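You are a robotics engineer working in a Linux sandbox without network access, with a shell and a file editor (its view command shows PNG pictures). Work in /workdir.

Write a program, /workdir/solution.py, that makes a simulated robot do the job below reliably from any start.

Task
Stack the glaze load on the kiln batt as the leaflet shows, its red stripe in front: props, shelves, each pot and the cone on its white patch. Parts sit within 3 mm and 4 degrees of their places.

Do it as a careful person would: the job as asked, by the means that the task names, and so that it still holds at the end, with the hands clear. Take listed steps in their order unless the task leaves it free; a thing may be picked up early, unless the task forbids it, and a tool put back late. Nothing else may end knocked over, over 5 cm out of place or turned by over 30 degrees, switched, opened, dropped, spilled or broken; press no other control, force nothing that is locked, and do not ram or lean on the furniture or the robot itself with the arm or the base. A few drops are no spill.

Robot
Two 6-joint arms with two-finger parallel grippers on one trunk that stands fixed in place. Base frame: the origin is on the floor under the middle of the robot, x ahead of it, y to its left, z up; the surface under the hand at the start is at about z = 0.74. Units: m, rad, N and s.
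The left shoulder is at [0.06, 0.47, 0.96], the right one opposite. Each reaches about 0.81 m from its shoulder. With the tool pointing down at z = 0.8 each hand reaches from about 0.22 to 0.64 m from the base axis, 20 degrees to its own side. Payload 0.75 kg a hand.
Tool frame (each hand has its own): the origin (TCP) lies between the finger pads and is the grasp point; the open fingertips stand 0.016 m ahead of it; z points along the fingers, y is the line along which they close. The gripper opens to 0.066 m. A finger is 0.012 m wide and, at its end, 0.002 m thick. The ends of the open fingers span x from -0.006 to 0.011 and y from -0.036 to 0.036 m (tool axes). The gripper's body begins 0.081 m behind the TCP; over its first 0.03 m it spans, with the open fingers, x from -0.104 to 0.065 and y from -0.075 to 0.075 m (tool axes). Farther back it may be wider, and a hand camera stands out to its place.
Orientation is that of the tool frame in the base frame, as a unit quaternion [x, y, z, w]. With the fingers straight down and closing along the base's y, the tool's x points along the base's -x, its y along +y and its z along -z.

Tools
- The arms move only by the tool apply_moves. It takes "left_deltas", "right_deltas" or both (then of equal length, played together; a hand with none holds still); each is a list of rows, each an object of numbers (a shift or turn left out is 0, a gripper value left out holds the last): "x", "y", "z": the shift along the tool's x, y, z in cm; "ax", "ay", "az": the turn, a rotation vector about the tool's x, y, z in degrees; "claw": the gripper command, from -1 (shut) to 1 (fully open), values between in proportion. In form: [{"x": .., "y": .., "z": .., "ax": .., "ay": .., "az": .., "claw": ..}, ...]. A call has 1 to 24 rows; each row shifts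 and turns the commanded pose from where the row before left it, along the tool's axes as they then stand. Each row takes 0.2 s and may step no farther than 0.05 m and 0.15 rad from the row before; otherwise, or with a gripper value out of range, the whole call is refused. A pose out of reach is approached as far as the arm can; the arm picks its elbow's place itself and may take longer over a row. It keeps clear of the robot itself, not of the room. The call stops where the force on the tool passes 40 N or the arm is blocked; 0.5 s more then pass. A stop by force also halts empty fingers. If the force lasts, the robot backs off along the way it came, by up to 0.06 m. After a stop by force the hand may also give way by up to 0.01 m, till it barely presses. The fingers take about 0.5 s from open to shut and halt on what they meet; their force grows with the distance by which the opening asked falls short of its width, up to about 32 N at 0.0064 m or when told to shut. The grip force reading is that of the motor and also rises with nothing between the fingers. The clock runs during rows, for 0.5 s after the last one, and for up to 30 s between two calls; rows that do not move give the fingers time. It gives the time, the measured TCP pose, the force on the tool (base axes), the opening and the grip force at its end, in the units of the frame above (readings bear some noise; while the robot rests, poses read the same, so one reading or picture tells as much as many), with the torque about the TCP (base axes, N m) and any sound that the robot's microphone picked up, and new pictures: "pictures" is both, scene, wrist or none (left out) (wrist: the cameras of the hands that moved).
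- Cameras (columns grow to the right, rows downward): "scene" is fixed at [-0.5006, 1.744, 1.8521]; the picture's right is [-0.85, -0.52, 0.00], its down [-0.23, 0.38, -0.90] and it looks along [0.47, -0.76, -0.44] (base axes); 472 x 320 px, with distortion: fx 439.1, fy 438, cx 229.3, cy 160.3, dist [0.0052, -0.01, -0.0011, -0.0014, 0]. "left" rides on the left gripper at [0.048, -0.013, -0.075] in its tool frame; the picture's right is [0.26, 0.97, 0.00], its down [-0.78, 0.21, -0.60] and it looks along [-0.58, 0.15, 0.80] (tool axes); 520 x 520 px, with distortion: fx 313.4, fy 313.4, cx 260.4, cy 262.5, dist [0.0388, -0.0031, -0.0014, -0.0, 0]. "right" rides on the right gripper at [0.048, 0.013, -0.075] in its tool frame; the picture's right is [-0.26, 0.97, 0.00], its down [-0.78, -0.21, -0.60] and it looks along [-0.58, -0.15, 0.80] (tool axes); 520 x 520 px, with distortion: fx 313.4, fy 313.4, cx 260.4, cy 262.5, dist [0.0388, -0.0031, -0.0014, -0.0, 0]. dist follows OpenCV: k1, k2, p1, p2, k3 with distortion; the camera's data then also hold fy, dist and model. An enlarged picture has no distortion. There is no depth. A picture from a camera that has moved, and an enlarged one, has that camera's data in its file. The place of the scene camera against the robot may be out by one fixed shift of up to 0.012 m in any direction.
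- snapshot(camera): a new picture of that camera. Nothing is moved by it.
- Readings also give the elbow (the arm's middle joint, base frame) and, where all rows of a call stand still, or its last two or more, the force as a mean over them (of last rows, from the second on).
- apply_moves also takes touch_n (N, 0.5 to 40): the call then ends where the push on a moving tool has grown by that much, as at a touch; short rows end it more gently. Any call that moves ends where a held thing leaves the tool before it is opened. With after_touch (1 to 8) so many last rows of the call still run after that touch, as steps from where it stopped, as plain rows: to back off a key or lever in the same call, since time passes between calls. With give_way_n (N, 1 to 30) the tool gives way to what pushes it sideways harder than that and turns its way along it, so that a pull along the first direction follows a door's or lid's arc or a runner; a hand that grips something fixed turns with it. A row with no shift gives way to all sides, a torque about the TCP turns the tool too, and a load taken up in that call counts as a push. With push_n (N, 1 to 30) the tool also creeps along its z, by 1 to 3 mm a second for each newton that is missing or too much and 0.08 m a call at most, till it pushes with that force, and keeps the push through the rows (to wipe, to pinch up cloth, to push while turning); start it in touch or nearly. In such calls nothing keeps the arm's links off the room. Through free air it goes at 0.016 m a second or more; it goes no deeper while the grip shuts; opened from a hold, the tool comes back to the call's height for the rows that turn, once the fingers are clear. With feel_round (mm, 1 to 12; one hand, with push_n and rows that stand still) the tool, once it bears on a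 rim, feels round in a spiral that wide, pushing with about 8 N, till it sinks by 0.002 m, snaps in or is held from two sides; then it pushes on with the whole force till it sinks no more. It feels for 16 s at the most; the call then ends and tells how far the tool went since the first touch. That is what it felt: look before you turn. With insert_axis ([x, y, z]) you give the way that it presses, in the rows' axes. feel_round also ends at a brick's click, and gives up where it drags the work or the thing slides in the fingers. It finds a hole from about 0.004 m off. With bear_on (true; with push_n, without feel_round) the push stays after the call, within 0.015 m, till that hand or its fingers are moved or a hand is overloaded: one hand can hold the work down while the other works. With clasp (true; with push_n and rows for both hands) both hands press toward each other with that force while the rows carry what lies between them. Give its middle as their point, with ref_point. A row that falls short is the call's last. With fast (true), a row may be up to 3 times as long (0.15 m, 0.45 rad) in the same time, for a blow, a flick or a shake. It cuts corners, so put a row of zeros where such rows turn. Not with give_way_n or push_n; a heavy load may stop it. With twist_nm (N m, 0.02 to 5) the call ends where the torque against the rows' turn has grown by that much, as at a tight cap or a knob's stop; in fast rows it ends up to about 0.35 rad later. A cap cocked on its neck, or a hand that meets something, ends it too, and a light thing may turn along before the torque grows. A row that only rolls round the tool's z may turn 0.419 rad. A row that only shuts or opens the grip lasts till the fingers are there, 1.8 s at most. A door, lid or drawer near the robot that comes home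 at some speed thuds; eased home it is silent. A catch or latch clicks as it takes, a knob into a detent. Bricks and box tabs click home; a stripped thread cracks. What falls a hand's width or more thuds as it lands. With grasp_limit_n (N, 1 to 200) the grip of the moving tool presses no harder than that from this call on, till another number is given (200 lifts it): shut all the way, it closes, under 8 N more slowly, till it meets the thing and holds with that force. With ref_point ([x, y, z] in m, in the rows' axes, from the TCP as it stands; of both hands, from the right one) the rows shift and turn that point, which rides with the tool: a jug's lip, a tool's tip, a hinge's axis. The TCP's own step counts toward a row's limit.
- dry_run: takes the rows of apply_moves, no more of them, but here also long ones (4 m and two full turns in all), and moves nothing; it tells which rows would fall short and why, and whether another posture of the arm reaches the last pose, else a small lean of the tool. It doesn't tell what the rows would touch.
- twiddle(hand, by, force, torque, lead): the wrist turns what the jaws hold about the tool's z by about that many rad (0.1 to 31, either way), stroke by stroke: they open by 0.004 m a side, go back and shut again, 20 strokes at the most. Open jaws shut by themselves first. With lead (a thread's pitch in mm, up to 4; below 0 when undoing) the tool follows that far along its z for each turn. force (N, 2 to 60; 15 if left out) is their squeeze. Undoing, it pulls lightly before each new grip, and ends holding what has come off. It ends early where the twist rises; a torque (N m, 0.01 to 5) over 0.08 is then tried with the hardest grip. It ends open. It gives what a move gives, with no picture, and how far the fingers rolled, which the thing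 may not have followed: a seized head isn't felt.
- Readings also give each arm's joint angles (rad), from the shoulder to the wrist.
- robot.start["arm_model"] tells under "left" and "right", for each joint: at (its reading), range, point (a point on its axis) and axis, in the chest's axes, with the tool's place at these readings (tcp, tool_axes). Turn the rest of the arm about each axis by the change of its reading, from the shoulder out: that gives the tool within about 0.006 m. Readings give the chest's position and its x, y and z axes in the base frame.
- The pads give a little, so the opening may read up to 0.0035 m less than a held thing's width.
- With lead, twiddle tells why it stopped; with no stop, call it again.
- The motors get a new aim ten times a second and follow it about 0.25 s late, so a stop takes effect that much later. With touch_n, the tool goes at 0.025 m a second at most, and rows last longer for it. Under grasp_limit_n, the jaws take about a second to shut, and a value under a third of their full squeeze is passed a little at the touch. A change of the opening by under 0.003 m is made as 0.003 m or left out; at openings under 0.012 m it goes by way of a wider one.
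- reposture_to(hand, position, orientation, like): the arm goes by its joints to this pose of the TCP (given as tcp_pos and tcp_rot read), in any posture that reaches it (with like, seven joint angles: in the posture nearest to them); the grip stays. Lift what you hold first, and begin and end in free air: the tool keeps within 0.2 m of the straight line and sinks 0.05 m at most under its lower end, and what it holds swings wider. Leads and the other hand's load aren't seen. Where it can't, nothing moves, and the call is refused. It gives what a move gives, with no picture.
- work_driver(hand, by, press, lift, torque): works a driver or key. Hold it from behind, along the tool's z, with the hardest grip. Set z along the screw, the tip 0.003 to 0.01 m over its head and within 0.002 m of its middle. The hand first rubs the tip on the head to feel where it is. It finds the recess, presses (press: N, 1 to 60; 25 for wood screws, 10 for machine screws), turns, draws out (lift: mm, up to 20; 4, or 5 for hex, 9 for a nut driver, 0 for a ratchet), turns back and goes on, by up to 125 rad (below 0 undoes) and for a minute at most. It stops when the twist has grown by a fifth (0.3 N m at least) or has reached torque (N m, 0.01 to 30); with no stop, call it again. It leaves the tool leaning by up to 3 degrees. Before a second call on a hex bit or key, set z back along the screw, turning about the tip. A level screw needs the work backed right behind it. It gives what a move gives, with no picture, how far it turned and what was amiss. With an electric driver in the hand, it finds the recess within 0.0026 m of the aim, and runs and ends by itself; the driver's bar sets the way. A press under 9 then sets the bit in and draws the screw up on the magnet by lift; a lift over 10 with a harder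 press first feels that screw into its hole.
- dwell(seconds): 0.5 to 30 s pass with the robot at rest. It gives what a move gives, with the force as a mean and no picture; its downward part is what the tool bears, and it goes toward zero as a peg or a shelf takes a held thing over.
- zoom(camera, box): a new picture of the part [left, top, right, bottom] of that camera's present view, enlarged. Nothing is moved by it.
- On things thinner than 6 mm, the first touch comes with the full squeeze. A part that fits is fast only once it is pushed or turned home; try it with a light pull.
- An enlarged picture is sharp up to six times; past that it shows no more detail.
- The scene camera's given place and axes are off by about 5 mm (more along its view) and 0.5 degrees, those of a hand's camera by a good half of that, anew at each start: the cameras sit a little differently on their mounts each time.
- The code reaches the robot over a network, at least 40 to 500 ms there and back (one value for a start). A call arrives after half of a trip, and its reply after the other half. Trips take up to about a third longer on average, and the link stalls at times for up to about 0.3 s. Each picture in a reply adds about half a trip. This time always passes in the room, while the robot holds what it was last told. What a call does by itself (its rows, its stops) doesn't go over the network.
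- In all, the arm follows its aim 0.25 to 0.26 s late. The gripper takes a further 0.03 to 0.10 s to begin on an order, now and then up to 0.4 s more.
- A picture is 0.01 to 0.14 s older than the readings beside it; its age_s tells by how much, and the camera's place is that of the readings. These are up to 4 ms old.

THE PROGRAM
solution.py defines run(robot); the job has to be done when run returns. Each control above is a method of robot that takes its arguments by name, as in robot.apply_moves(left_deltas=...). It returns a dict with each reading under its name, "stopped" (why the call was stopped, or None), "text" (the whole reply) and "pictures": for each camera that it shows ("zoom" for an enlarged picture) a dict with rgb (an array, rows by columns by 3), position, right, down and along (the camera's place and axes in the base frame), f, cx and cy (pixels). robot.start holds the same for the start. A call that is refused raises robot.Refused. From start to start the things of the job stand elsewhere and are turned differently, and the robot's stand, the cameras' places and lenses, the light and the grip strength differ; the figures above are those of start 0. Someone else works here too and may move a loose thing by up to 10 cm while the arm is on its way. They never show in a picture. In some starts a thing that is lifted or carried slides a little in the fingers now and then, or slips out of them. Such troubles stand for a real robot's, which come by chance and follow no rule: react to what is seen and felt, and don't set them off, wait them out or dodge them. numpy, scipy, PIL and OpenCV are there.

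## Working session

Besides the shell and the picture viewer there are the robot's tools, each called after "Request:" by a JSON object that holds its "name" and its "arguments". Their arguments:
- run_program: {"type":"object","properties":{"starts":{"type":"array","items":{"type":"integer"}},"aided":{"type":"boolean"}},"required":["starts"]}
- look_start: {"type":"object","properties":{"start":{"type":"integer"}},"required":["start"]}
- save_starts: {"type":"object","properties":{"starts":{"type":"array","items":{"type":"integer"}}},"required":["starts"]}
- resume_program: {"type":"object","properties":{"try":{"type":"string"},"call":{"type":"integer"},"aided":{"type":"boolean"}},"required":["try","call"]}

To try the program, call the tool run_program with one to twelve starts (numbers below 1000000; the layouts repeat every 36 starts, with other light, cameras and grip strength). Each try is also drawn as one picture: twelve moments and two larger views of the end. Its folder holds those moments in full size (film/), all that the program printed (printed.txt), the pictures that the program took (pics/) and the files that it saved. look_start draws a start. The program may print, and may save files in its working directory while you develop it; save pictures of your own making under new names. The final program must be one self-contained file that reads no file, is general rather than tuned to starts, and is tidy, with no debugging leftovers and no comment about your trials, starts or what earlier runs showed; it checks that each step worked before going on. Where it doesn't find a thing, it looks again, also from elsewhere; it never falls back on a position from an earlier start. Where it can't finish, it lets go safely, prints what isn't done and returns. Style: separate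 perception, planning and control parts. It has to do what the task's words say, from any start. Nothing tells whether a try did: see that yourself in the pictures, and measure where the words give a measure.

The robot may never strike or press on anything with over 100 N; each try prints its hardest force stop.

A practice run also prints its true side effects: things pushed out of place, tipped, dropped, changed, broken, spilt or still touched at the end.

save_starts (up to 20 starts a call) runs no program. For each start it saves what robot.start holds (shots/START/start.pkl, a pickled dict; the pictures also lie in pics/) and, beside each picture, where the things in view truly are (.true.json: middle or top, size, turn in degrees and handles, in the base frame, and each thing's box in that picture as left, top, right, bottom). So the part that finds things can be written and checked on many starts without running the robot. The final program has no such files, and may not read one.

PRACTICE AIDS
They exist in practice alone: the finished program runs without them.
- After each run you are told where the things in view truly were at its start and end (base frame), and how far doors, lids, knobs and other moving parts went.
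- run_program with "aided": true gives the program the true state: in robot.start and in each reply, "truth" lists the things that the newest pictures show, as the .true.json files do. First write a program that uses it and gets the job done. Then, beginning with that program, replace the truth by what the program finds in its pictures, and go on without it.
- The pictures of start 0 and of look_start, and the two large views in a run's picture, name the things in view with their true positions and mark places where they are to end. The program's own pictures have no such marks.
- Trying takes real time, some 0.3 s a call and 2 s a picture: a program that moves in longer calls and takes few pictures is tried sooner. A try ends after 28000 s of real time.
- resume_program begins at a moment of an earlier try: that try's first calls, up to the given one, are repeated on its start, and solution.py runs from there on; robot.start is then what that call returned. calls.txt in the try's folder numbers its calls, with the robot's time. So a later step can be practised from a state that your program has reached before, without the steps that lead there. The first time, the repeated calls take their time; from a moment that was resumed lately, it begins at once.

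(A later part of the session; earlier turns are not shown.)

View /workdir/tmp/a.png

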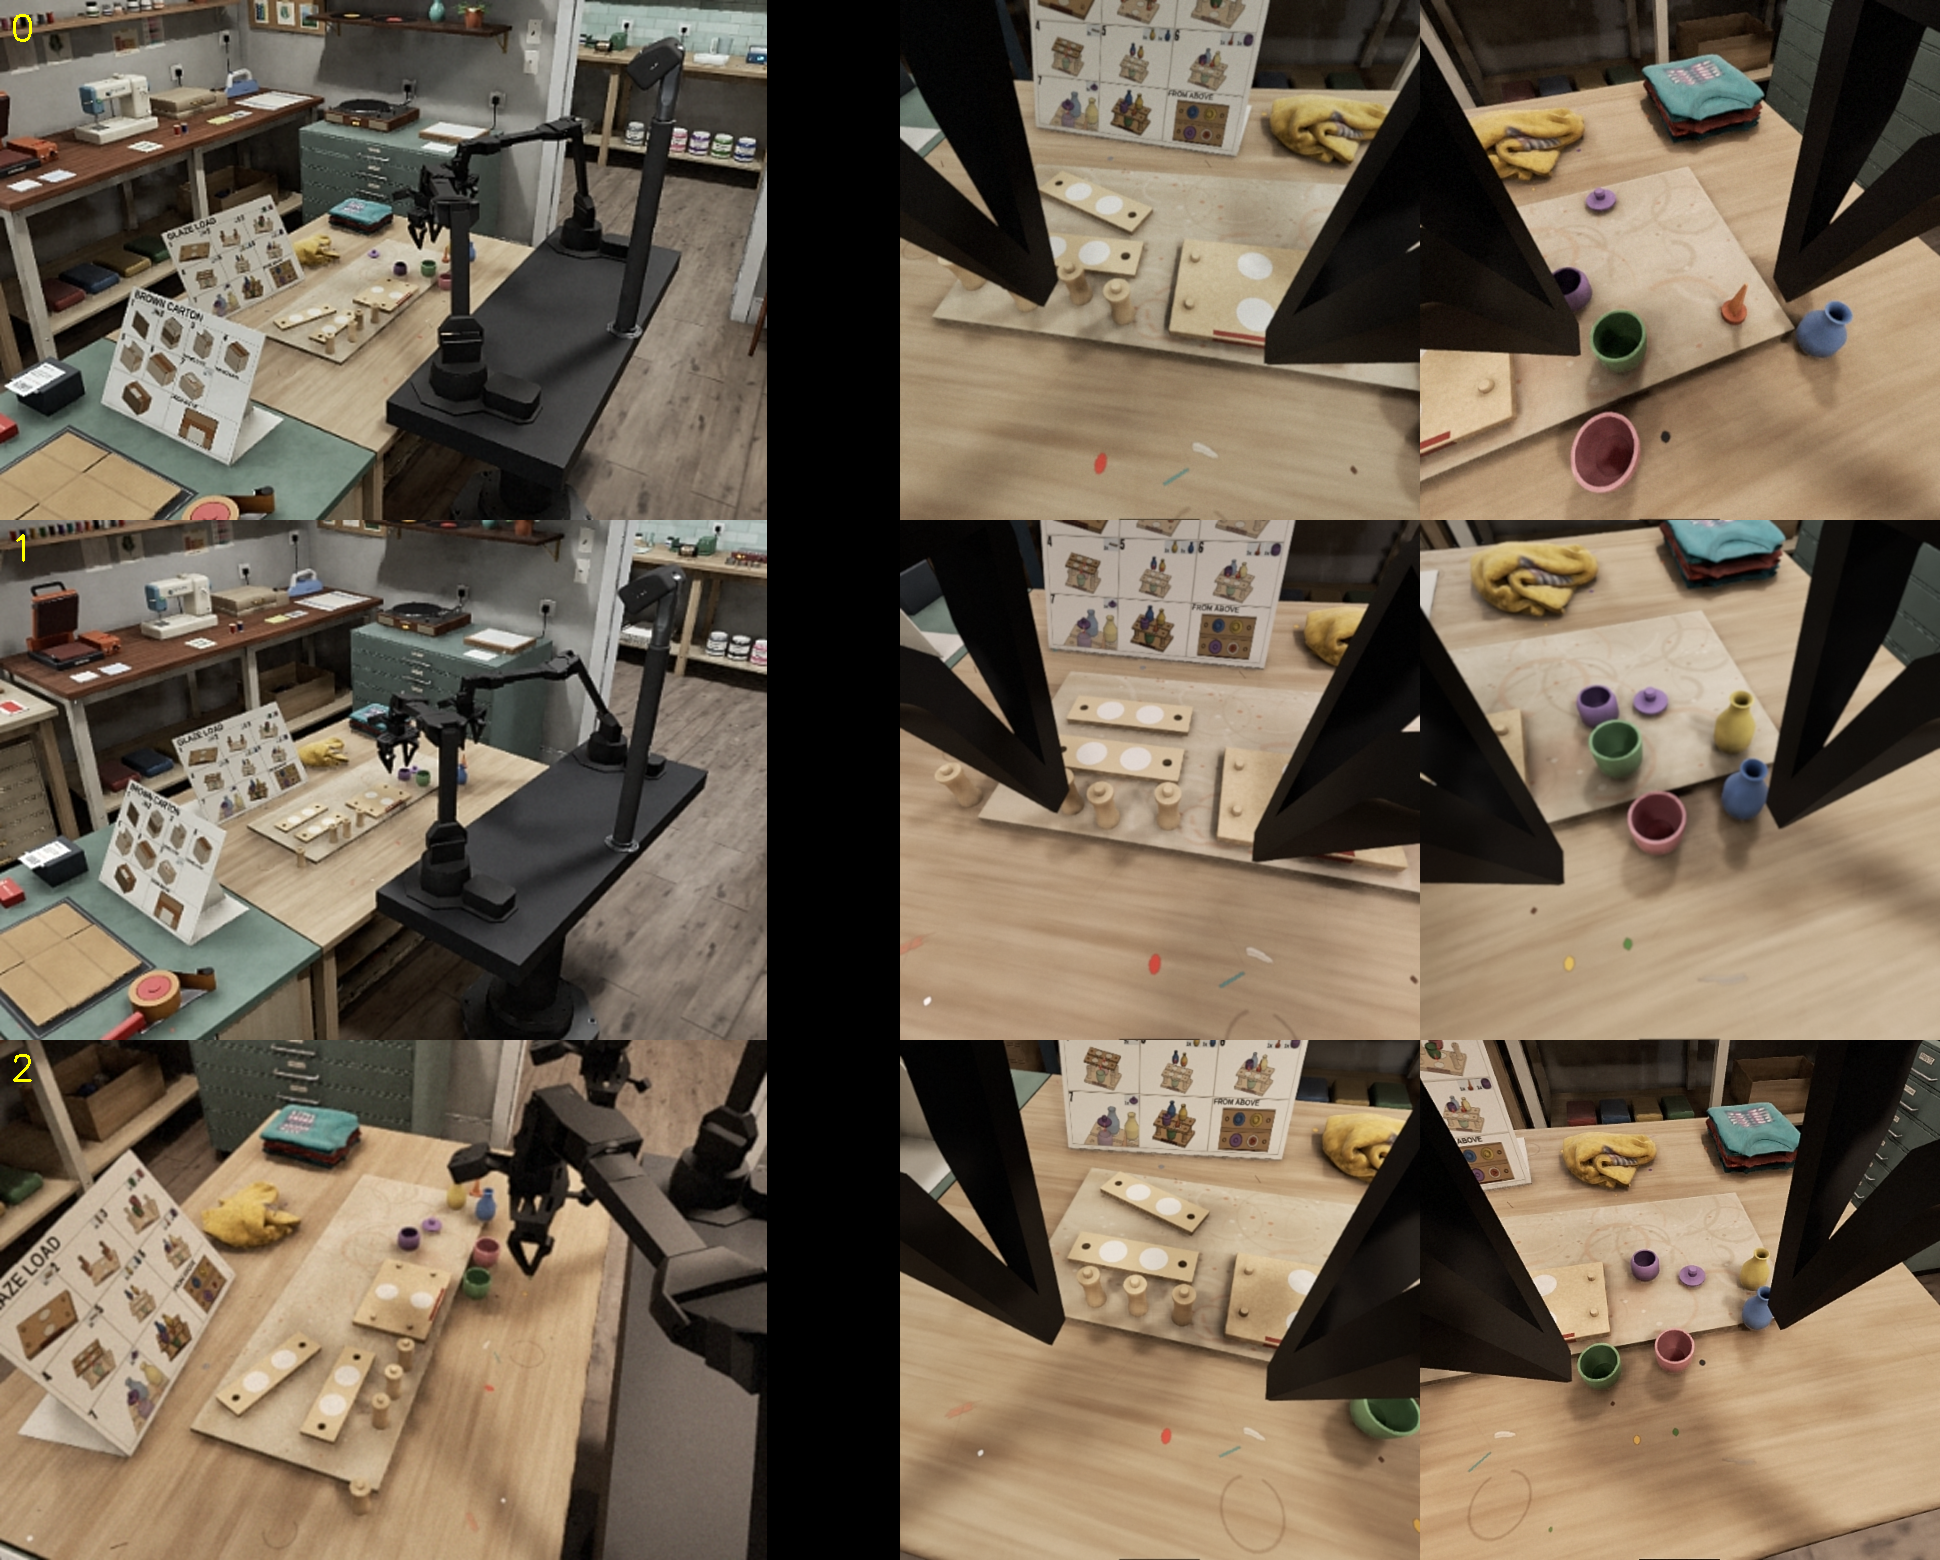

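Request:
{"name": "save_starts", "arguments": {"starts": [20,21,22,23,24,25,26,27,28,29,30,31,32,33,34,35,36,37,42,44]}}

```text
shots/20: start.pkl, pics/000_scene.true.json, pics/000_right.true.json, pics/000_left.true.json
shots/21: start.pkl, pics/000_scene.true.json, pics/000_right.true.json, pics/000_left.true.json
shots/22: start.pkl, pics/000_scene.true.json, pics/000_right.true.json, pics/000_left.true.json
shots/23: start.pkl, pics/000_scene.true.json, pics/000_right.true.json, pics/000_left.true.json
shots/24: start.pkl, pics/000_scene.true.json, pics/000_right.true.json, pics/000_left.true.json
shots/25: start.pkl, pics/000_scene.true.json, pics/000_right.true.json, pics/000_left.true.json
shots/26: start.pkl, pics/000_scene.true.json, pics/000_right.true.json, pics/000_left.true.json
shots/27: start.pkl, pics/000_scene.true.json, pics/000_right.true.json, pics/000_left.true.json
shots/28: start.pkl, pics/000_scene.true.json, pics/000_right.true.json, pics/000_left.true.json
shots/29: start.pkl, pics/000_scene.true.json, pics/000_right.true.json, pics/000_left.true.json
shots/30: start.pkl, pics/000_scene.true.json, pics/000_right.true.json, pics/000_left.true.json
shots/31: start.pkl, pics/000_scene.true.json, pics/000_right.true.json, pics/000_left.true.json
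shots/32: start.pkl, pics/000_scene.true.json, pics/000_right.true.json, pics/000_left.true.json
shots/33: start.pkl, pics/000_scene.true.json, pics/000_right.true.json, pics/000_left.true.json
shots/34: start.pkl, pics/000_scene.true.json, pics/000_right.true.json, pics/000_left.true.json
shots/35: start.pkl, pics/000_scene.true.json, pics/000_right.true.json, pics/000_left.true.json
shots/36: start.pkl, pics/000_scene.true.json, pics/000_right.true.json, pics/000_left.true.json
shots/37: start.pkl, pics/000_scene.true.json, pics/000_right.true.json, pics/000_left.true.json
shots/42: start.pkl, pics/000_scene.true.json, pics/000_right.true.json, pics/000_left.true.json
shots/44: start.pkl, pics/000_scene.true.json, pics/000_right.true.json, pics/000_left.true.json
```

```bash
cd /workdir; cat > solution.py <<'E'
import numpy as np
from PIL import Image
from scipy.spatial.transform import Rotation as Rot
def run(robot):
    s=robot.start
    print(s.keys())
    print(s.get('truth'))
    # point left camera at the leaflet
    R0=Rot.from_quat(s['left_tcp_rot'])
    R=Rot.from_euler('y',-25,degrees=True)*Rot.from_quat([0,1,0,0])
    r=robot.reposture_to(hand='left',position=[0.56,0.22,1.03],orientation=list(R.as_quat()))
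    print(r['text'])
    r=robot.snapshot(camera='left')
    print(r['text'],r.keys())
    for i,box in enumerate([[130,130,390,390],[130,260,390,520]]):
        r=robot.zoom(camera='left',box=box)
        print(r['text'],{k:(v if k!='rgb' else v.shape) for k,v in r['pictures']['zoom'].items()})
    r=robot.zoom(camera='scene',box=[90,110,200,210])
    print(r['text'],{k:(v if k!='rgb' else v.shape) for k,v in r['pictures']['zoom'].items()})
E
```

```text
(no output)
```

Request:
{"name": "run_program", "arguments": {"starts": [0], "aided": true}}

```text
start 0: the program ran to its end; ended at 2 s after 5 calls; force stops 0; side effects: none; picture: runs/004_start0/film.png
truly, at the start (base frame, m): kiln batt with a red stripe middle [0.505, 0.05, 0.763], turned -90.0 degrees; kiln prop middle [0.474, 0.403, 0.784], turned -72.0 degrees; kiln prop middle [0.455, 0.32, 0.784], turned -90.0 degrees; kiln prop middle [0.473, 0.258, 0.784], turned 67.0 degrees; kiln prop middle [0.455, 0.2, 0.784], turned -90.0 degrees; half shelf middle [0.641, 0.293, 0.757], turned -113.0 degrees; half shelf middle [0.535, 0.29, 0.757], turned -90.0 degrees; pink tea cup middle [0.379, -0.116, 0.762], turned -4.0 degrees; green tea cup middle [0.462, -0.149, 0.774], turned -7.0 degrees; blue bud vase middle [0.403, -0.345, 0.775], turned -77.0 degrees; purple ink pot middle [0.547, -0.11, 0.769], turned -90.0 degrees; ink pot lid middle [0.692, -0.177, 0.765], turned -148.0 degrees; witness cone middle [0.46, -0.275, 0.781], turned -90.0 degrees; ware board middle [0.575, 0.05, 0.746], turned -90.0 degrees
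truly, at the end (base frame, m): kiln batt with a red stripe middle [0.505, 0.05, 0.763], turned -90.0 degrees; kiln prop middle [0.474, 0.403, 0.784], turned -72.0 degrees; kiln prop middle [0.455, 0.32, 0.784], turned -90.0 degrees; kiln prop middle [0.473, 0.258, 0.784], turned 67.0 degrees; kiln prop middle [0.455, 0.2, 0.784], turned -90.0 degrees; half shelf middle [0.641, 0.293, 0.757], turned -113.0 degrees; half shelf middle [0.535, 0.29, 0.757], turned -90.0 degrees; pink tea cup middle [0.379, -0.116, 0.762], turned -4.0 degrees; green tea cup middle [0.462, -0.149, 0.774], turned -7.0 degrees; blue bud vase middle [0.403, -0.345, 0.775], turned -77.0 degrees; yellow bud vase middle [0.475, -0.365, 0.775], turned -119.0 degrees; purple ink pot middle [0.547, -0.11, 0.769], turned -90.0 degrees; ink pot lid middle [0.692, -0.177, 0.765], turned -148.0 degrees; witness cone middle [0.46, -0.275, 0.781], turned -90.0 degrees; ware board middle [0.575, 0.05, 0.746], turned -90.0 degrees; glaze load leaflet middle [0.927, 0.269, 0.873], turned -98.0 degrees
 0.774], 'size': [0.052, 0.049, 0.044], 'yaw': -7.0, 'tilt': 0, 'foot_top_z': [0.752, 0.796]}, {'name': 'blue bud vase', 'centre': [0.403, -0.345, 0.775], 'size': [0.043, 0.043, 0.07], 'yaw': -77.0, 'tilt': 0, 'foot_top_z': [0.74, 0.81]}, {'name': 'purple ink pot', 'centre': [0.547, -0.11, 0.769], 'size': [0.046, 0.045, 0.034], 'yaw': -90.0, 'tilt': 0, 'foot_top_z': [0.752, 0.786]}, {'name': 'ink pot lid', 'centre': [0.692, -0.177, 0.765], 'size': [0.043, 0.043, 0.026], 'yaw': -148.0, 'tilt': 0, 'foot_top_z': [0.752, 0.777]}, {'name': 'witness cone', 'centre': [0.46, -0.275, 0.781], 'size': [0.028, 0.028, 0.058], 'yaw': -90.0, 'tilt': 0, 'foot_top_z': [0.752, 0.81]}, {'name': 'ware board', 'centre': [0.575, 0.05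, 0.746], 'size': [0.76, 0.31, 0.012], 'yaw': -90.0, 'tilt': 0, 'foot_top_z': [0.74, 0.752]}]
t: 1.2
left_tcp_pos: [0.5571, 0.2245, 1.0197]
left_tcp_rot: [-0.005, 0.979, 0.008, 0.203]
left_wrist_force: [-5.1, 3.1, -0.9]
left_torque: [0.02, 0.13, 0.0]
left_gripper_width: 0.066
left_grasp_force: 0.0
left_joint angles: [0.536, 0.459, 0.0, 1.112, -0.232, 1.232, 0.585]
left_elbow: [0.2201, 0.375, 1.203]
right_tcp_pos: [0.3746, -0.1826, 0.9999]
right_tcp_rot: [-0.002, 1.0, -0.006, -0.007]
right_wrist_force: [0.0, -1.3, -0.5]
right_torque: [0.1, -0.04, 0.0]
right_gripper_width: 0.066
right_grasp_force: 0.1
right_joint angles: [0.74, 0.251, 0.0, 1.442, 0.0, 1.468, 0.737]
right_elbow: [0.158, -0.3809, 1.236]
chest position: [0.0, -0.0001, 0.96]
chest axes: [[1.0, 0.0, 0.0], [0.0, 1.0, 0.0], [0.0, 0.0, 1.0]]
taken dict_keys(['stopped', 'text', 'taken', 'truth', 'pictures'])
2.01 times; it has an f, cx and cy of its own {'position': array([0.4846, 0.2085, 1.0696]), 'right': array([-0.2398,  0.9664, -0.0924]), 'down': array([0.4706, 0.1988, 0.8597]), 'along': array([ 0.8492,  0.1626, -0.5024]), 'f': 630.9, 'cx': 260.7, 'cy': 264.4, 'age_s': 0.022, 'rgb': (520, 520, 3)}
2.01 times; it has an f, cx and cy of its own {'position': array([0.4847, 0.2085, 1.0696]), 'right': array([-0.2391,  0.9666, -0.0922]), 'down': array([0.4706, 0.1983, 0.8598]), 'along': array([ 0.8494,  0.1621, -0.5023]), 'f': 631.1, 'cx': 260.7, 'cy': 8.4, 'age_s': 0.029, 'rgb': (520, 520, 3)}
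3.18 times; it has an f, cx and cy of its own {'position': array([-0.5006,  1.744 ,  1.8521]), 'right': array([-0.8526, -0.5226,  0.    ]), 'down': array([-0.231 ,  0.3768, -0.8971]), 'along': array([ 0.4688, -0.7648, -0.4419]), 'f': 1397.2, 'cx': 503.8, 'cy': 160.2, 'age_s': 0.096, 'rgb': (319, 472, 3)}
```

```bash
cd /workdir; ls -R runs/004_start0; cat runs/004_start0/calls.txt; python3 - <<'E'
from PIL import Image
import glob
fs=sorted(glob.glob('runs/004_start0/pics/*.png')); print(fs)
ims=[Image.open(f) for f in fs[-4:-1]]
o=Image.new('RGB',(1560,520))
for i,m in enumerate(ims): o.paste(m.rotate(180),(520*i,0))
o.save('tmp/a.png')
E
```

```text
runs/004_start0:
calls.txt
film
film.png
pics
printed.txt
solution.py

runs/004_start0/film:
00_0s.png
01_0s.png
02_0s.png
03_0s.png
04_0s.png
05_0s.png
06_2s.png
07_2s.png
08_2s.png
09_2s.png
10_2s.png
11_2s.png

runs/004_start0/pics:
000_left.json
000_left.png
000_right.json
000_right.png
000_scene.json
000_scene.png
002_left.json
002_left.png
003_zoom.json
003_zoom.png
004_zoom.json
004_zoom.png
005_zoom.json
005_zoom.png
1 1.2 s reposture_to
2 1.4 s snapshot
3 1.6 s zoom
4 1.9 s zoom
5 2.1 s zoom
['runs/004_start0/pics/000_left.png', 'runs/004_start0/pics/000_right.png', 'runs/004_start0/pics/000_scene.png', 'runs/004_start0/pics/002_left.png', 'runs/004_start0/pics/003_zoom.png', 'runs/004_start0/pics/004_zoom.png', 'runs/004_start0/pics/005_zoom.png']
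```

View /workdir/tmp/a.png

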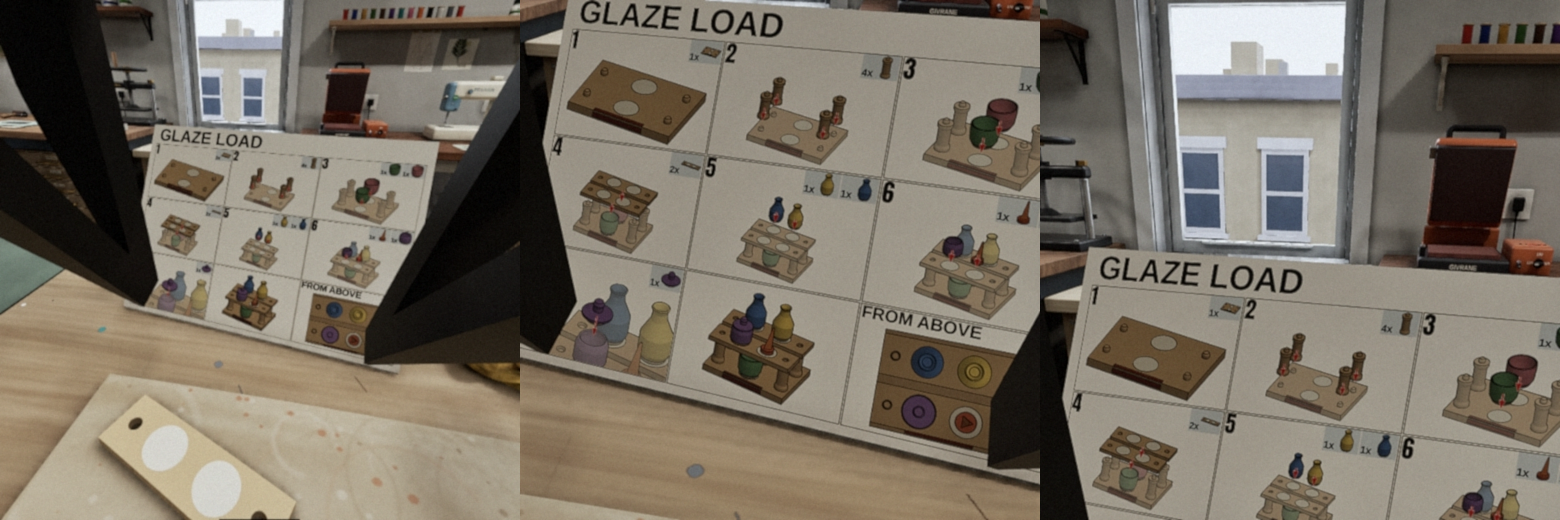

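View /workdir/runs/004_start0/film.png

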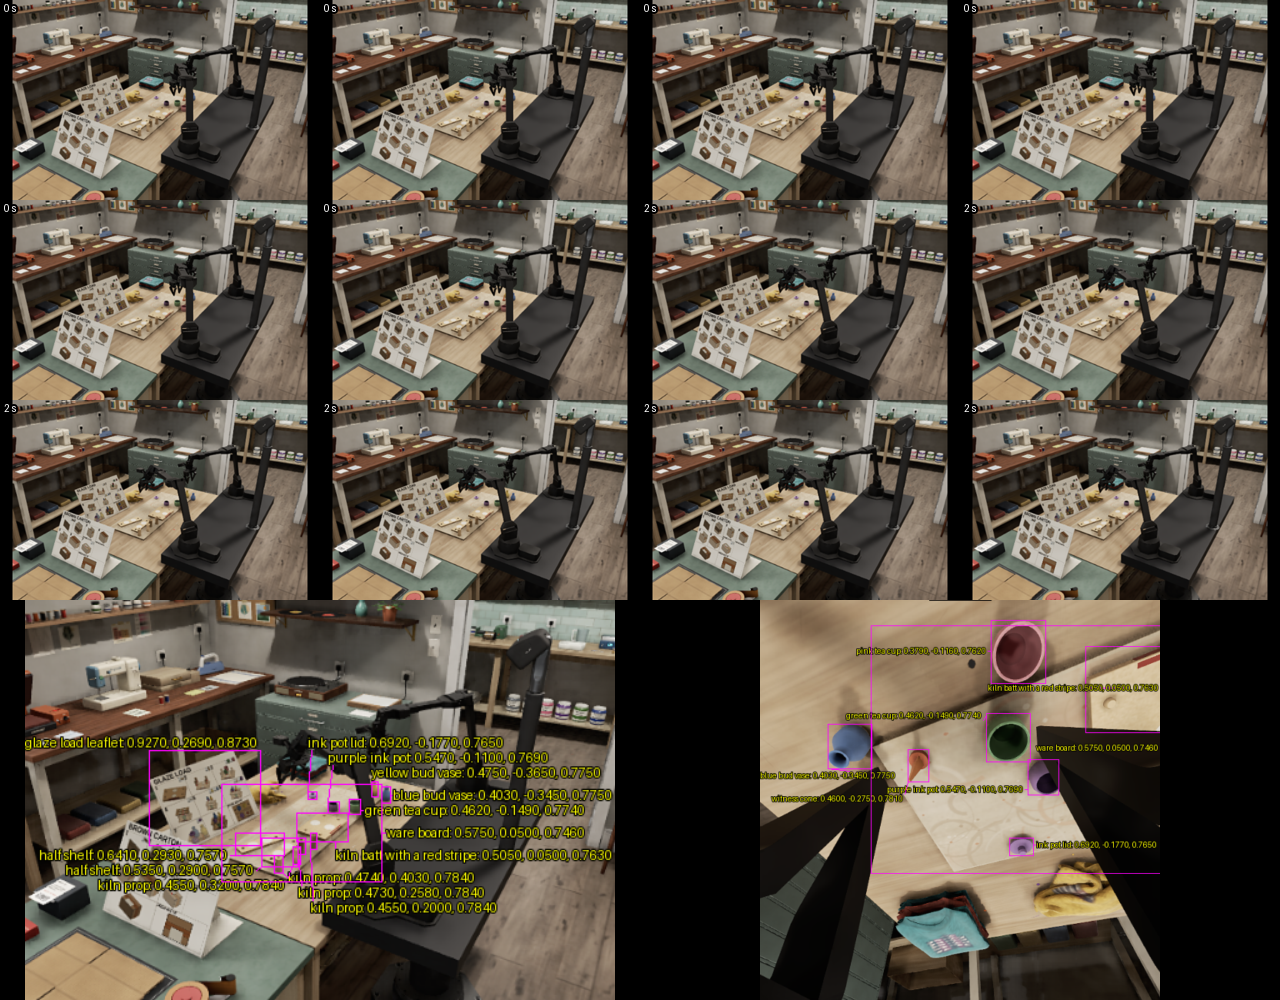

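```bash
cd /workdir; cat > tmp/tr.py <<'E'
import json,pickle,os
def truth(s):
    T={}
    for c in ['scene','left','right']:
        for t in json.load(open(f'/workdir/shots/{s}/pics/000_{c}.true.json'))['things']:
            T[(t['name'],tuple(t['centre']))]=t
    return [T[k] for k in sorted(T)]
E
python3 - <<'E'
import sys; sys.path.insert(0,'tmp')
from tr import *
for s in list(range(38))+[42,44]:
    d=pickle.load(open(f'shots/{s}/start.pkl','rb'))
    T=truth(s)
    b=[t for t in T if 'batt' in t['name']][0]
    print(s,len(T),'batt',b['centre'],b['yaw'],'shelves',[(t['centre'],t['yaw'],t['tilt']) for t in T if 'shelf' in t['name']],'sc',d['pictures']['scene']['position'],d['pictures']['scene']['f'], 'L',d['left_tcp_pos'],'R',d['right_tcp_pos'])
    for t in T:
        if t['tilt']>2: print('       TILT',t['name'],t['centre'],t['yaw'],t['tilt'],t['foot_top_z'])
        if 'leaflet' in t['name']: print('       ',t)
import numpy as np
from collections import defaultdict
P=defaultdict(list)
for s in range(36):
    for t in truth(s): P[t['name']].append(t['centre'])
for k,v in P.items(): v=np.array(v); print(k,len(v),v.min(0),v.max(0))
E
python3 - <<'E'
import pickle,numpy as np,cv2
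from PIL import Image
ims=[]
for s in range(36):
    d=pickle.load(open(f'/workdir/shots/{s}/start.pkl','rb'))
    im=np.ascontiguousarray(d['pictures']['left']['rgb'][::-1,::-1][:190,100:420]); cv2.putText(im,str(s),(5,25),0,.8,(255,255,0),2)
    ims.append(im)
Image.fromarray(np.vstack([np.hstack(ims[i*6:i*6+6]) for i in range(6)])).save('/workdir/tmp/a.png')
E
```

```text
0 14 batt [0.505, 0.05, 0.763] -90.0 shelves [([0.535, 0.29, 0.757], -90.0, 0), ([0.641, 0.293, 0.757], -113.0, 0)] sc [-0.5006  1.744   1.8521] 439.1 L [0.3308, 0.1231, 1.0158] R [0.3746, -0.1823, 0.9999]
1 14 batt [0.555, 0.15, 0.763] -90.0 shelves [([0.585, 0.39, 0.757], -90.0, 0), ([0.675, 0.39, 0.757], -90.0, 0)] sc [-0.7763  1.7009  1.953 ] 439.1 L [0.3718, 0.2778, 1.0004] R [0.3492, -0.0437, 0.9621]
2 15 batt [0.555, -0.05, 0.763] -90.0 shelves [([0.585, 0.19, 0.757], -90.0, 0), ([0.709, 0.192, 0.757], -111.0, 0)] sc [0.3261 0.7322 1.5644] 377.8 L [0.343, 0.0808, 1.0392] R [0.3009, -0.1854, 1.0823]
3 15 batt [0.555, 0.05, 0.763] -90.0 shelves [([0.585, 0.29, 0.757], -90.0, 0), ([0.675, 0.29, 0.757], -90.0, 0)] sc [-0.7439  1.0282  1.6292] 439.1 L [0.3853, 0.1583, 0.9635] R [0.3301, -0.1248, 0.9991]
4 15 batt [0.505, -0.05, 0.763] -90.0 shelves [([0.535, 0.19, 0.757], -90.0, 0), ([0.625, 0.19, 0.757], -90.0, 0)] sc [-1.0147  2.1055  1.8744] 439.1 L [0.3475, 0.0571, 0.9898] R [0.3849, -0.2516, 1.0275]
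       TILT witness cone [0.472, -0.453, 0.772] 48.0 33 [0.737, 0.807]
5 14 batt [0.56, 0.052, 0.763] -91.0 shelves [([0.596, 0.292, 0.757], -91.0, 0), ([0.686, 0.289, 0.757], -91.0, 0)] sc [0.1557 0.6241 1.8865] 434.5 L [0.2683, 0.1087, 1.0742] R [0.3317, -0.1197, 1.0466]
6 15 batt [0.446, 0.021, 0.763] -13.0 shelves [([0.485, 0.24, 0.757], -90.0, 0), ([0.596, 0.227, 0.757], -81.0, 0)] sc [-1.1489  0.7979  1.6216] 439.1 L [0.336, 0.1083, 1.0402] R [0.3803, -0.1709, 0.9953]
       TILT kiln prop [0.415, 0.434, 0.754] -3.0 89 [0.735, 0.773]
       TILT pink tea cup [0.347, -0.232, 0.767] 58.0 20 [0.734, 0.8]
       TILT yellow bud vase [0.522, -0.462, 0.761] -6.0 90 [0.737, 0.786]
7 15 batt [0.505, 0.15, 0.763] -90.0 shelves [([0.535, 0.39, 0.757], -90.0, 0), ([0.625, 0.39, 0.757], -90.0, 0)] sc [-0.8226  2.2732  2.1389] 439.1 L [0.3872, 0.2712, 1.0705] R [0.348, -0.0497, 0.9622]
8 15 batt [0.505, 0.05, 0.763] -90.0 shelves [([0.535, 0.29, 0.757], -90.0, 0), ([0.625, 0.29, 0.757], -90.0, 0)] sc [-1.1823  1.2558  2.1792] 439.1 L [0.3842, 0.1613, 0.9639] R [0.2719, -0.0961, 1.0651]
       TILT green tea cup [0.369, -0.083, 0.764] 77.0 87 [0.73, 0.797]
       TILT yellow bud vase [0.548, -0.414, 0.761] 151.0 90 [0.737, 0.786]
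9 15 batt [0.51, 0.154, 0.763] -90.0 shelves [([0.539, 0.394, 0.757], -90.0, 0), ([0.684, 0.399, 0.757], 98.0, 0)] sc [-0.114  -0.0041  1.4994] 214.2 L [0.4642, 0.3712, 1.0016] R [0.3512, -0.0268, 1.0024]
       TILT kiln prop [0.447, 0.57, 0.754] -175.0 89 [0.735, 0.773]
10 15 batt [0.505, -0.05, 0.763] -90.0 shelves [([0.535, 0.19, 0.757], -90.0, 0), ([0.625, 0.19, 0.757], -90.0, 0)] sc [-0.2793  0.2617  1.8741] 439.1 L [0.3359, 0.1072, 0.999] R [0.3537, -0.2215, 1.0443]
11 15 batt [0.465, 0.154, 0.763] -91.0 shelves [([0.498, 0.393, 0.757], -91.0, 0), ([0.588, 0.392, 0.757], -91.0, 0)] sc [-0.2539  1.9983  1.9229] 439.1 L [0.4136, 0.2881, 1.0073] R [0.3474, -0.0561, 1.0046]
       TILT blue bud vase [0.616, -0.307, 0.762] -1.0 90 [0.734, 0.789]
12 15 batt [0.505, -0.05, 0.763] -90.0 shelves [([0.535, 0.19, 0.757], -90.0, 0), ([0.625, 0.19, 0.757], -90.0, 0)] sc [-0.5467  0.476   1.901 ] 439.1 L [0.3317, 0.1203, 0.9968] R [0.349, -0.2302, 1.0804]
13 13 batt [0.555, 0.1, 0.763] -90.0 shelves [([0.585, 0.34, 0.757], -90.0, 0), ([0.689, 0.345, 0.757], -99.0, 0)] sc [-0.6479  1.698   1.8618] 439.1 L [0.3416, 0.2408, 1.0199] R [0.3571, -0.6791, 1.0617]
14 15 batt [0.455, 0.05, 0.763] -90.0 shelves [([0.485, 0.29, 0.757], -90.0, 0), ([0.575, 0.29, 0.757], -90.0, 0)] sc [-1.0209  0.7122  2.1747] 439.1 L [0.321, 0.1476, 1.0544] R [0.3254, -0.1355, 1.0332]
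       TILT yellow bud vase [0.496, -0.409, 0.761] -179.0 90 [0.732, 0.79]
15 13 batt [0.562, 0.01, 0.763] -91.0 shelves [([0.596, 0.25, 0.757], -91.0, 0), ([0.686, 0.248, 0.757], -91.0, 0)] sc [-0.7972  2.1815  1.922 ] 439.1 L [0.264, 0.1181, 1.0665] R [0.2663, -0.1108, 1.0693]
16 15 batt [0.454, 0.063, 0.763] -78.0 shelves [([0.485, 0.29, 0.757], -90.0, 0), ([0.575, 0.29, 0.757], -90.0, 0)] sc [-0.6986  0.523   2.0746] 439.1 L [0.3472, 0.2328, 1.0182] R [0.3919, -0.14, 0.9646]
       TILT green tea cup [0.318, -0.104, 0.764] -83.0 87 [0.73, 0.797]
17 15 batt [0.455, 0.05, 0.763] -90.0 shelves [([0.485, 0.29, 0.757], -90.0, 0), ([0.613, 0.286, 0.757], 129.0, 0)] sc [0.0777 2.028  1.8022] 439.1 L [0.3797, 0.172, 0.986] R [0.2757, -0.0847, 1.0714]
18 15 batt [0.505, 0.0, 0.763] -90.0 shelves [([0.535, 0.24, 0.757], -90.0, 0), ([0.625, 0.24, 0.757], -90.0, 0)] sc [-0.1269 -0.0204  1.4848] 225.6 L [0.3406, 0.0922, 1.0138] R [0.3259, -0.1349, 1.0434]
       TILT blue bud vase [0.347, -0.367, 0.761] 126.0 90 [0.732, 0.79]
19 15 batt [0.467, 0.006, 0.763] -30.0 shelves [([0.479, 0.238, 0.757], -90.0, 0), ([0.569, 0.238, 0.757], -90.0, 0)] sc [-0.6433  0.556   1.9253] 439.1 L [0.3765, 0.1793, 0.9848] R [0.3652, -0.2005, 0.9956]
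20 15 batt [0.462, 0.104, 0.763] -89.0 shelves [([0.489, 0.344, 0.757], -89.0, 0), ([0.579, 0.345, 0.757], -89.0, 0)] sc [-0.5523  1.8     2.0106] 439.1 L [0.3099, 0.1696, 1.0832] R [0.3408, -0.0889, 1.0]
       TILT yellow bud vase [0.429, -0.352, 0.762] 4.0 90 [0.738, 0.785]
21 15 batt [0.455, -0.05, 0.763] -90.0 shelves [([0.485, 0.19, 0.757], -90.0, 0), ([0.595, 0.198, 0.757], -118.0, 0)] sc [-0.5919  0.4342  2.2451] 439.1 L [0.3369, 0.1034, 1.0131] R [0.4172, -0.2624, 1.0358]
22 15 batt [0.505, -0.05, 0.763] -90.0 shelves [([0.535, 0.19, 0.757], -90.0, 0), ([0.625, 0.19, 0.757], -90.0, 0)] sc [0.4915 0.793  1.4375] 430.4 L [0.3466, 0.0635, 0.9628] R [0.3994, -0.2133, 1.0161]
       TILT witness cone [0.45, -0.477, 0.75] 9.0 99 [0.726, 0.774]
23 15 batt [0.455, 0.0, 0.763] -90.0 shelves [([0.485, 0.24, 0.757], -90.0, 0), ([0.637, 0.245, 0.757], -71.0, 0)] sc [-0.6729  1.6987  1.8998] 439.1 L [0.2614, 0.1239, 1.0706] R [0.3296, -0.1251, 1.0286]
24 15 batt [0.447, -0.001, 0.763] 145.0 shelves [([0.483, 0.248, 0.757], -91.0, 0), ([0.573, 0.247, 0.757], -91.0, 0)] sc [0.0347 1.0047 1.5147] 439.1 L [0.3351, 0.1106, 1.0467] R [0.3774, -0.1771, 0.9927]
       TILT pink tea cup [0.337, -0.232, 0.767] -3.0 20 [0.737, 0.797]
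25 15 batt [0.508, 0.01, 0.763] -8.0 shelves [([0.535, 0.24, 0.757], -90.0, 0), ([0.625, 0.24, 0.757], -90.0, 0)] sc [-0.4294  0.7747  1.5878] 439.1 L [0.3363, 0.1079, 1.0421] R [0.3277, -0.1291, 1.0249]
26 15 batt [0.507, -0.004, 0.763] -91.0 shelves [([0.539, 0.236, 0.757], -91.0, 0), ([0.629, 0.235, 0.757], -91.0, 0)] sc [-0.9714  0.6568  2.1488] 439.1 L [0.2798, 0.0695, 1.0479] R [0.3813, -0.1671, 0.9639]
       TILT blue bud vase [0.515, -0.45, 0.761] 2.0 90 [0.732, 0.79]
27 15 batt [0.555, 0.05, 0.763] -90.0 shelves [([0.585, 0.29, 0.757], -90.0, 0), ([0.675, 0.29, 0.757], -90.0, 0)] sc [0.2532 0.6637 1.8572] 439.1 L [0.4043, 0.2499, 0.993] R [0.2712, -0.098, 1.0818]
28 15 batt [0.505, 0.1, 0.763] -90.0 shelves [([0.535, 0.34, 0.757], -90.0, 0), ([0.625, 0.34, 0.757], -90.0, 0)] sc [-0.8357  1.0939  1.694 ] 439.1 L [0.366, 0.2786, 1.0518] R [0.3378, -0.0982, 1.0053]
       TILT kiln prop [0.451, 0.514, 0.754] 175.0 89 [0.735, 0.773]
29 15 batt [0.455, 0.1, 0.763] -90.0 shelves [([0.485, 0.34, 0.757], -90.0, 0), ([0.615, 0.343, 0.757], -67.0, 0)] sc [-0.8656  0.9026  2.2385] 439.1 L [0.3644, 0.2027, 1.0126] R [0.2789, -0.0737, 1.06]
30 15 batt [0.446, -0.035, 0.763] -71.0 shelves [([0.487, 0.194, 0.757], -91.0, 0), ([0.577, 0.193, 0.757], -91.0, 0)] sc [-0.286   0.3741  1.8098] 439.1 L [0.3334, 0.1153, 1.024] R [0.3675, -0.1964, 1.0136]
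       TILT green tea cup [0.321, -0.215, 0.764] -95.0 87 [0.73, 0.797]
       TILT witness cone [0.395, -0.449, 0.772] -163.0 30 [0.738, 0.806]
31 15 batt [0.555, 0.15, 0.763] -90.0 shelves [([0.585, 0.39, 0.757], -90.0, 0), ([0.675, 0.39, 0.757], -90.0, 0)] sc [-1.257   0.6405  1.859 ] 439.1 L [0.4352, 0.2468, 0.9901] R [0.3436, -0.0797, 1.0252]
32 15 batt [0.455, 0.0, 0.763] -90.0 shelves [([0.485, 0.24, 0.757], -90.0, 0), ([0.626, 0.234, 0.757], -111.0, 0)] sc [-1.1595  1.1681  2.2868] 439.1 L [0.2765, 0.0834, 1.0594] R [0.3556, -0.2171, 0.9986]
       TILT blue bud vase [0.493, -0.452, 0.761] 177.0 90 [0.732, 0.79]
33 15 batt [0.449, 0.045, 0.763] 7.0 shelves [([0.485, 0.24, 0.757], -90.0, 0), ([0.575, 0.24, 0.757], -90.0, 0)] sc [-0.0721  1.5041  1.563 ] 439.1 L [0.3308, 0.1232, 1.0406] R [0.3597, -0.2113, 0.9921]
       TILT kiln prop [0.398, 0.419, 0.754] 174.0 89 [0.735, 0.773]
34 15 batt [0.505, -0.05, 0.763] -90.0 shelves [([0.535, 0.19, 0.757], -90.0, 0), ([0.625, 0.19, 0.757], -90.0, 0)] sc [-1.1325 -0.2871  2.2934] 292.6 L [0.3301, 0.1261, 1.0377] R [0.3663, -0.1996, 1.024]
35 15 batt [0.461, -0.008, 0.763] -90.0 shelves [([0.491, 0.232, 0.757], -90.0, 0), ([0.581, 0.232, 0.757], -90.0, 0)] sc [-1.1714  0.4536  2.2223] 439.1 L [0.3427, 0.0794, 0.963] R [0.3109, -0.1679, 1.0911]
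36 15 batt [0.505, 0.05, 0.763] -90.0 shelves [([0.535, 0.29, 0.757], -90.0, 0), ([0.641, 0.293, 0.757], -113.0, 0)] sc [0.2296 0.7677 1.4526] 388.3 L [0.2636, 0.1187, 1.0661] R [0.3238, -0.1386, 0.9978]
37 15 batt [0.555, 0.15, 0.763] -90.0 shelves [([0.585, 0.39, 0.757], -90.0, 0), ([0.675, 0.39, 0.757], -90.0, 0)] sc [0.3212 0.9539 1.4395] 373.9 L [0.3543, 0.2206, 1.005] R [0.3431, -0.0807, 1.0363]
42 14 batt [0.446, 0.021, 0.763] -13.0 shelves [([0.485, 0.24, 0.757], -90.0, 0), ([0.596, 0.227, 0.757], -81.0, 0)] sc [-1.2552  1.3205  1.8681] 439.1 L [0.2726, 0.0961, 1.0543] R [0.3835, -0.1621, 0.9648]
       TILT kiln prop [0.415, 0.434, 0.754] -3.0 89 [0.735, 0.773]
       TILT pink tea cup [0.347, -0.232, 0.767] 58.0 20 [0.734, 0.8]
       TILT yellow bud vase [0.522, -0.462, 0.761] -6.0 90 [0.737, 0.786]
44 15 batt [0.505, 0.05, 0.763] -90.0 shelves [([0.535, 0.29, 0.757], -90.0, 0), ([0.625, 0.29, 0.757], -90.0, 0)] sc [-0.5947  0.7284  1.5362] 439.1 L [0.2678, 0.1097, 1.0775] R [0.3305, -0.1222, 0.9837]
       TILT green tea cup [0.369, -0.083, 0.764] 77.0 87 [0.73, 0.797]
       TILT yellow bud vase [0.548, -0.414, 0.761] 151.0 90 [0.737, 0.786]
blue bud vase 36 [ 0.309 -0.463  0.761] [ 0.684 -0.15   0.787]
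green tea cup 36 [ 0.305 -0.266  0.762] [0.517 0.336 0.774]
half shelf 72 [0.479 0.19  0.757] [0.709 0.399 0.757]
ink pot lid 36 [ 0.452 -0.297  0.765] [ 0.704 -0.091  0.765]
kiln batt with a red stripe 36 [ 0.446 -0.05   0.763] [0.562 0.154 0.763]
kiln prop 144 [0.386 0.081 0.754] [0.533 0.57  0.784]
pink tea cup 36 [ 0.307 -0.29   0.762] [0.501 0.14  0.774]
purple ink pot 36 [ 0.479 -0.21   0.769] [ 0.616 -0.006  0.769]
ware board 34 [ 0.519 -0.05   0.746] [0.625 0.154 0.746]
witness cone 34 [ 0.392 -0.477  0.75 ] [ 0.527 -0.175  0.781]
yellow bud vase 33 [ 0.334 -0.465  0.761] [ 0.745 -0.136  0.787]
```

View /workdir/tmp/a.png

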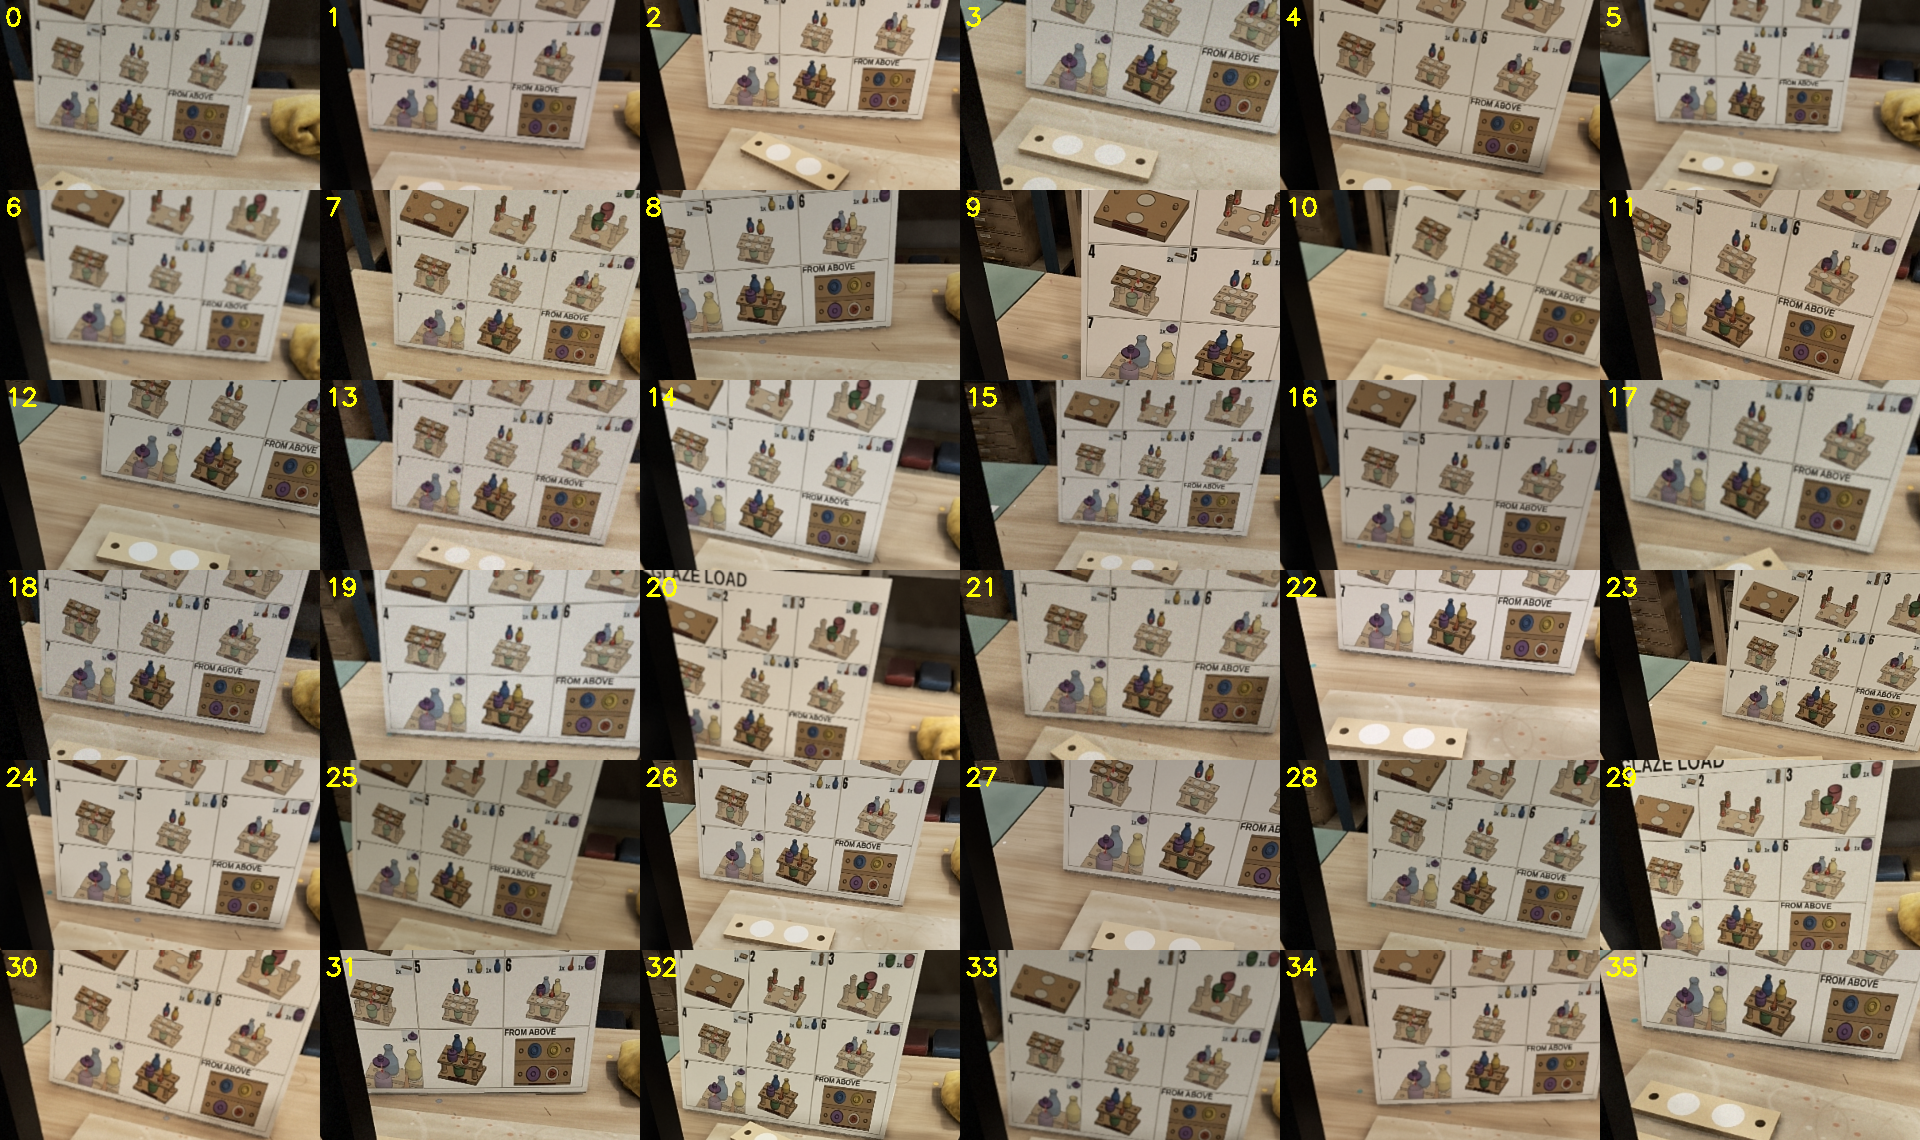

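```bash
cd /workdir
cat > solution.py <<'E'
import numpy as np, pickle
from scipy.spatial.transform import Rotation as Rot
DOWN=Rot.from_quat([0,1,0,0])
LOG=[]
def run(robot):
    s=robot.start
    cmd={h:[np.array(s[h+'_tcp_pos']),Rot.from_quat(s[h+'_tcp_rot'])] for h in('left','right')}
    def move(h,p,R,pics='none',claw=None,still=0):
        p0,R0=cmd[h]; p=np.array(p,float)
        rv=(R0.inv()*R).as_rotvec()
        n=int(max(1,np.ceil(np.linalg.norm(p-p0)/0.035),np.ceil(np.linalg.norm(rv)/0.13)))
        rows=[]
        for i in range(n):
            Ri=R0*Rot.from_rotvec(rv*i/n)
            d=Ri.inv().apply((p-p0)/n)*100; a=np.degrees(rv/n)
            rows.append(dict(x=d[0],y=d[1],z=d[2],ax=a[0],ay=a[1],az=a[2]))
            if claw is not None: rows[-1]['claw']=claw
        rows+=[{}]*still
        while rows:
            r=robot.apply_moves(**{h+'_deltas':rows[:24]},pictures=pics if len(rows)<=24 else 'none'); rows=rows[24:]
        cmd[h]=[p,R]
        e=(np.array(r[h+'_tcp_pos'])-p)*1000; er=np.degrees((Rot.from_quat(r[h+'_tcp_rot'])*R.inv()).as_rotvec())
        print(h,'t',r['t'],'cmd',p.round(4),'err',e.round(1),er.round(2),'F',r[h+'_wrist_force'],r['stopped'])
        LOG.append((h,p,R.as_quat(),{k:v for k,v in r.items() if k!='pictures'},{c:{k:v for k,v in q.items()} for c,q in r.get('pictures',{}).items()}))
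        return r
    h='left'
    r=move(h,cmd[h][0],cmd[h][1]); print(r['text'])
    r=move(h,cmd[h][0],cmd[h][1])
    move(h,[0.45,0.12,0.9],DOWN)
    for k in range(3): move(h,[0.45,0.12,0.9],DOWN)
    for ax in range(3):
        p=np.array([0.45,0.12,0.9])
        for d in [1]*8+[-1]*16+[1]*8:
            p[ax]+=d*0.0015; move(h,p.copy(),DOWN)
    pickle.dump(LOG,open('log.pkl','wb'))
E
```

```text
(no output)
```

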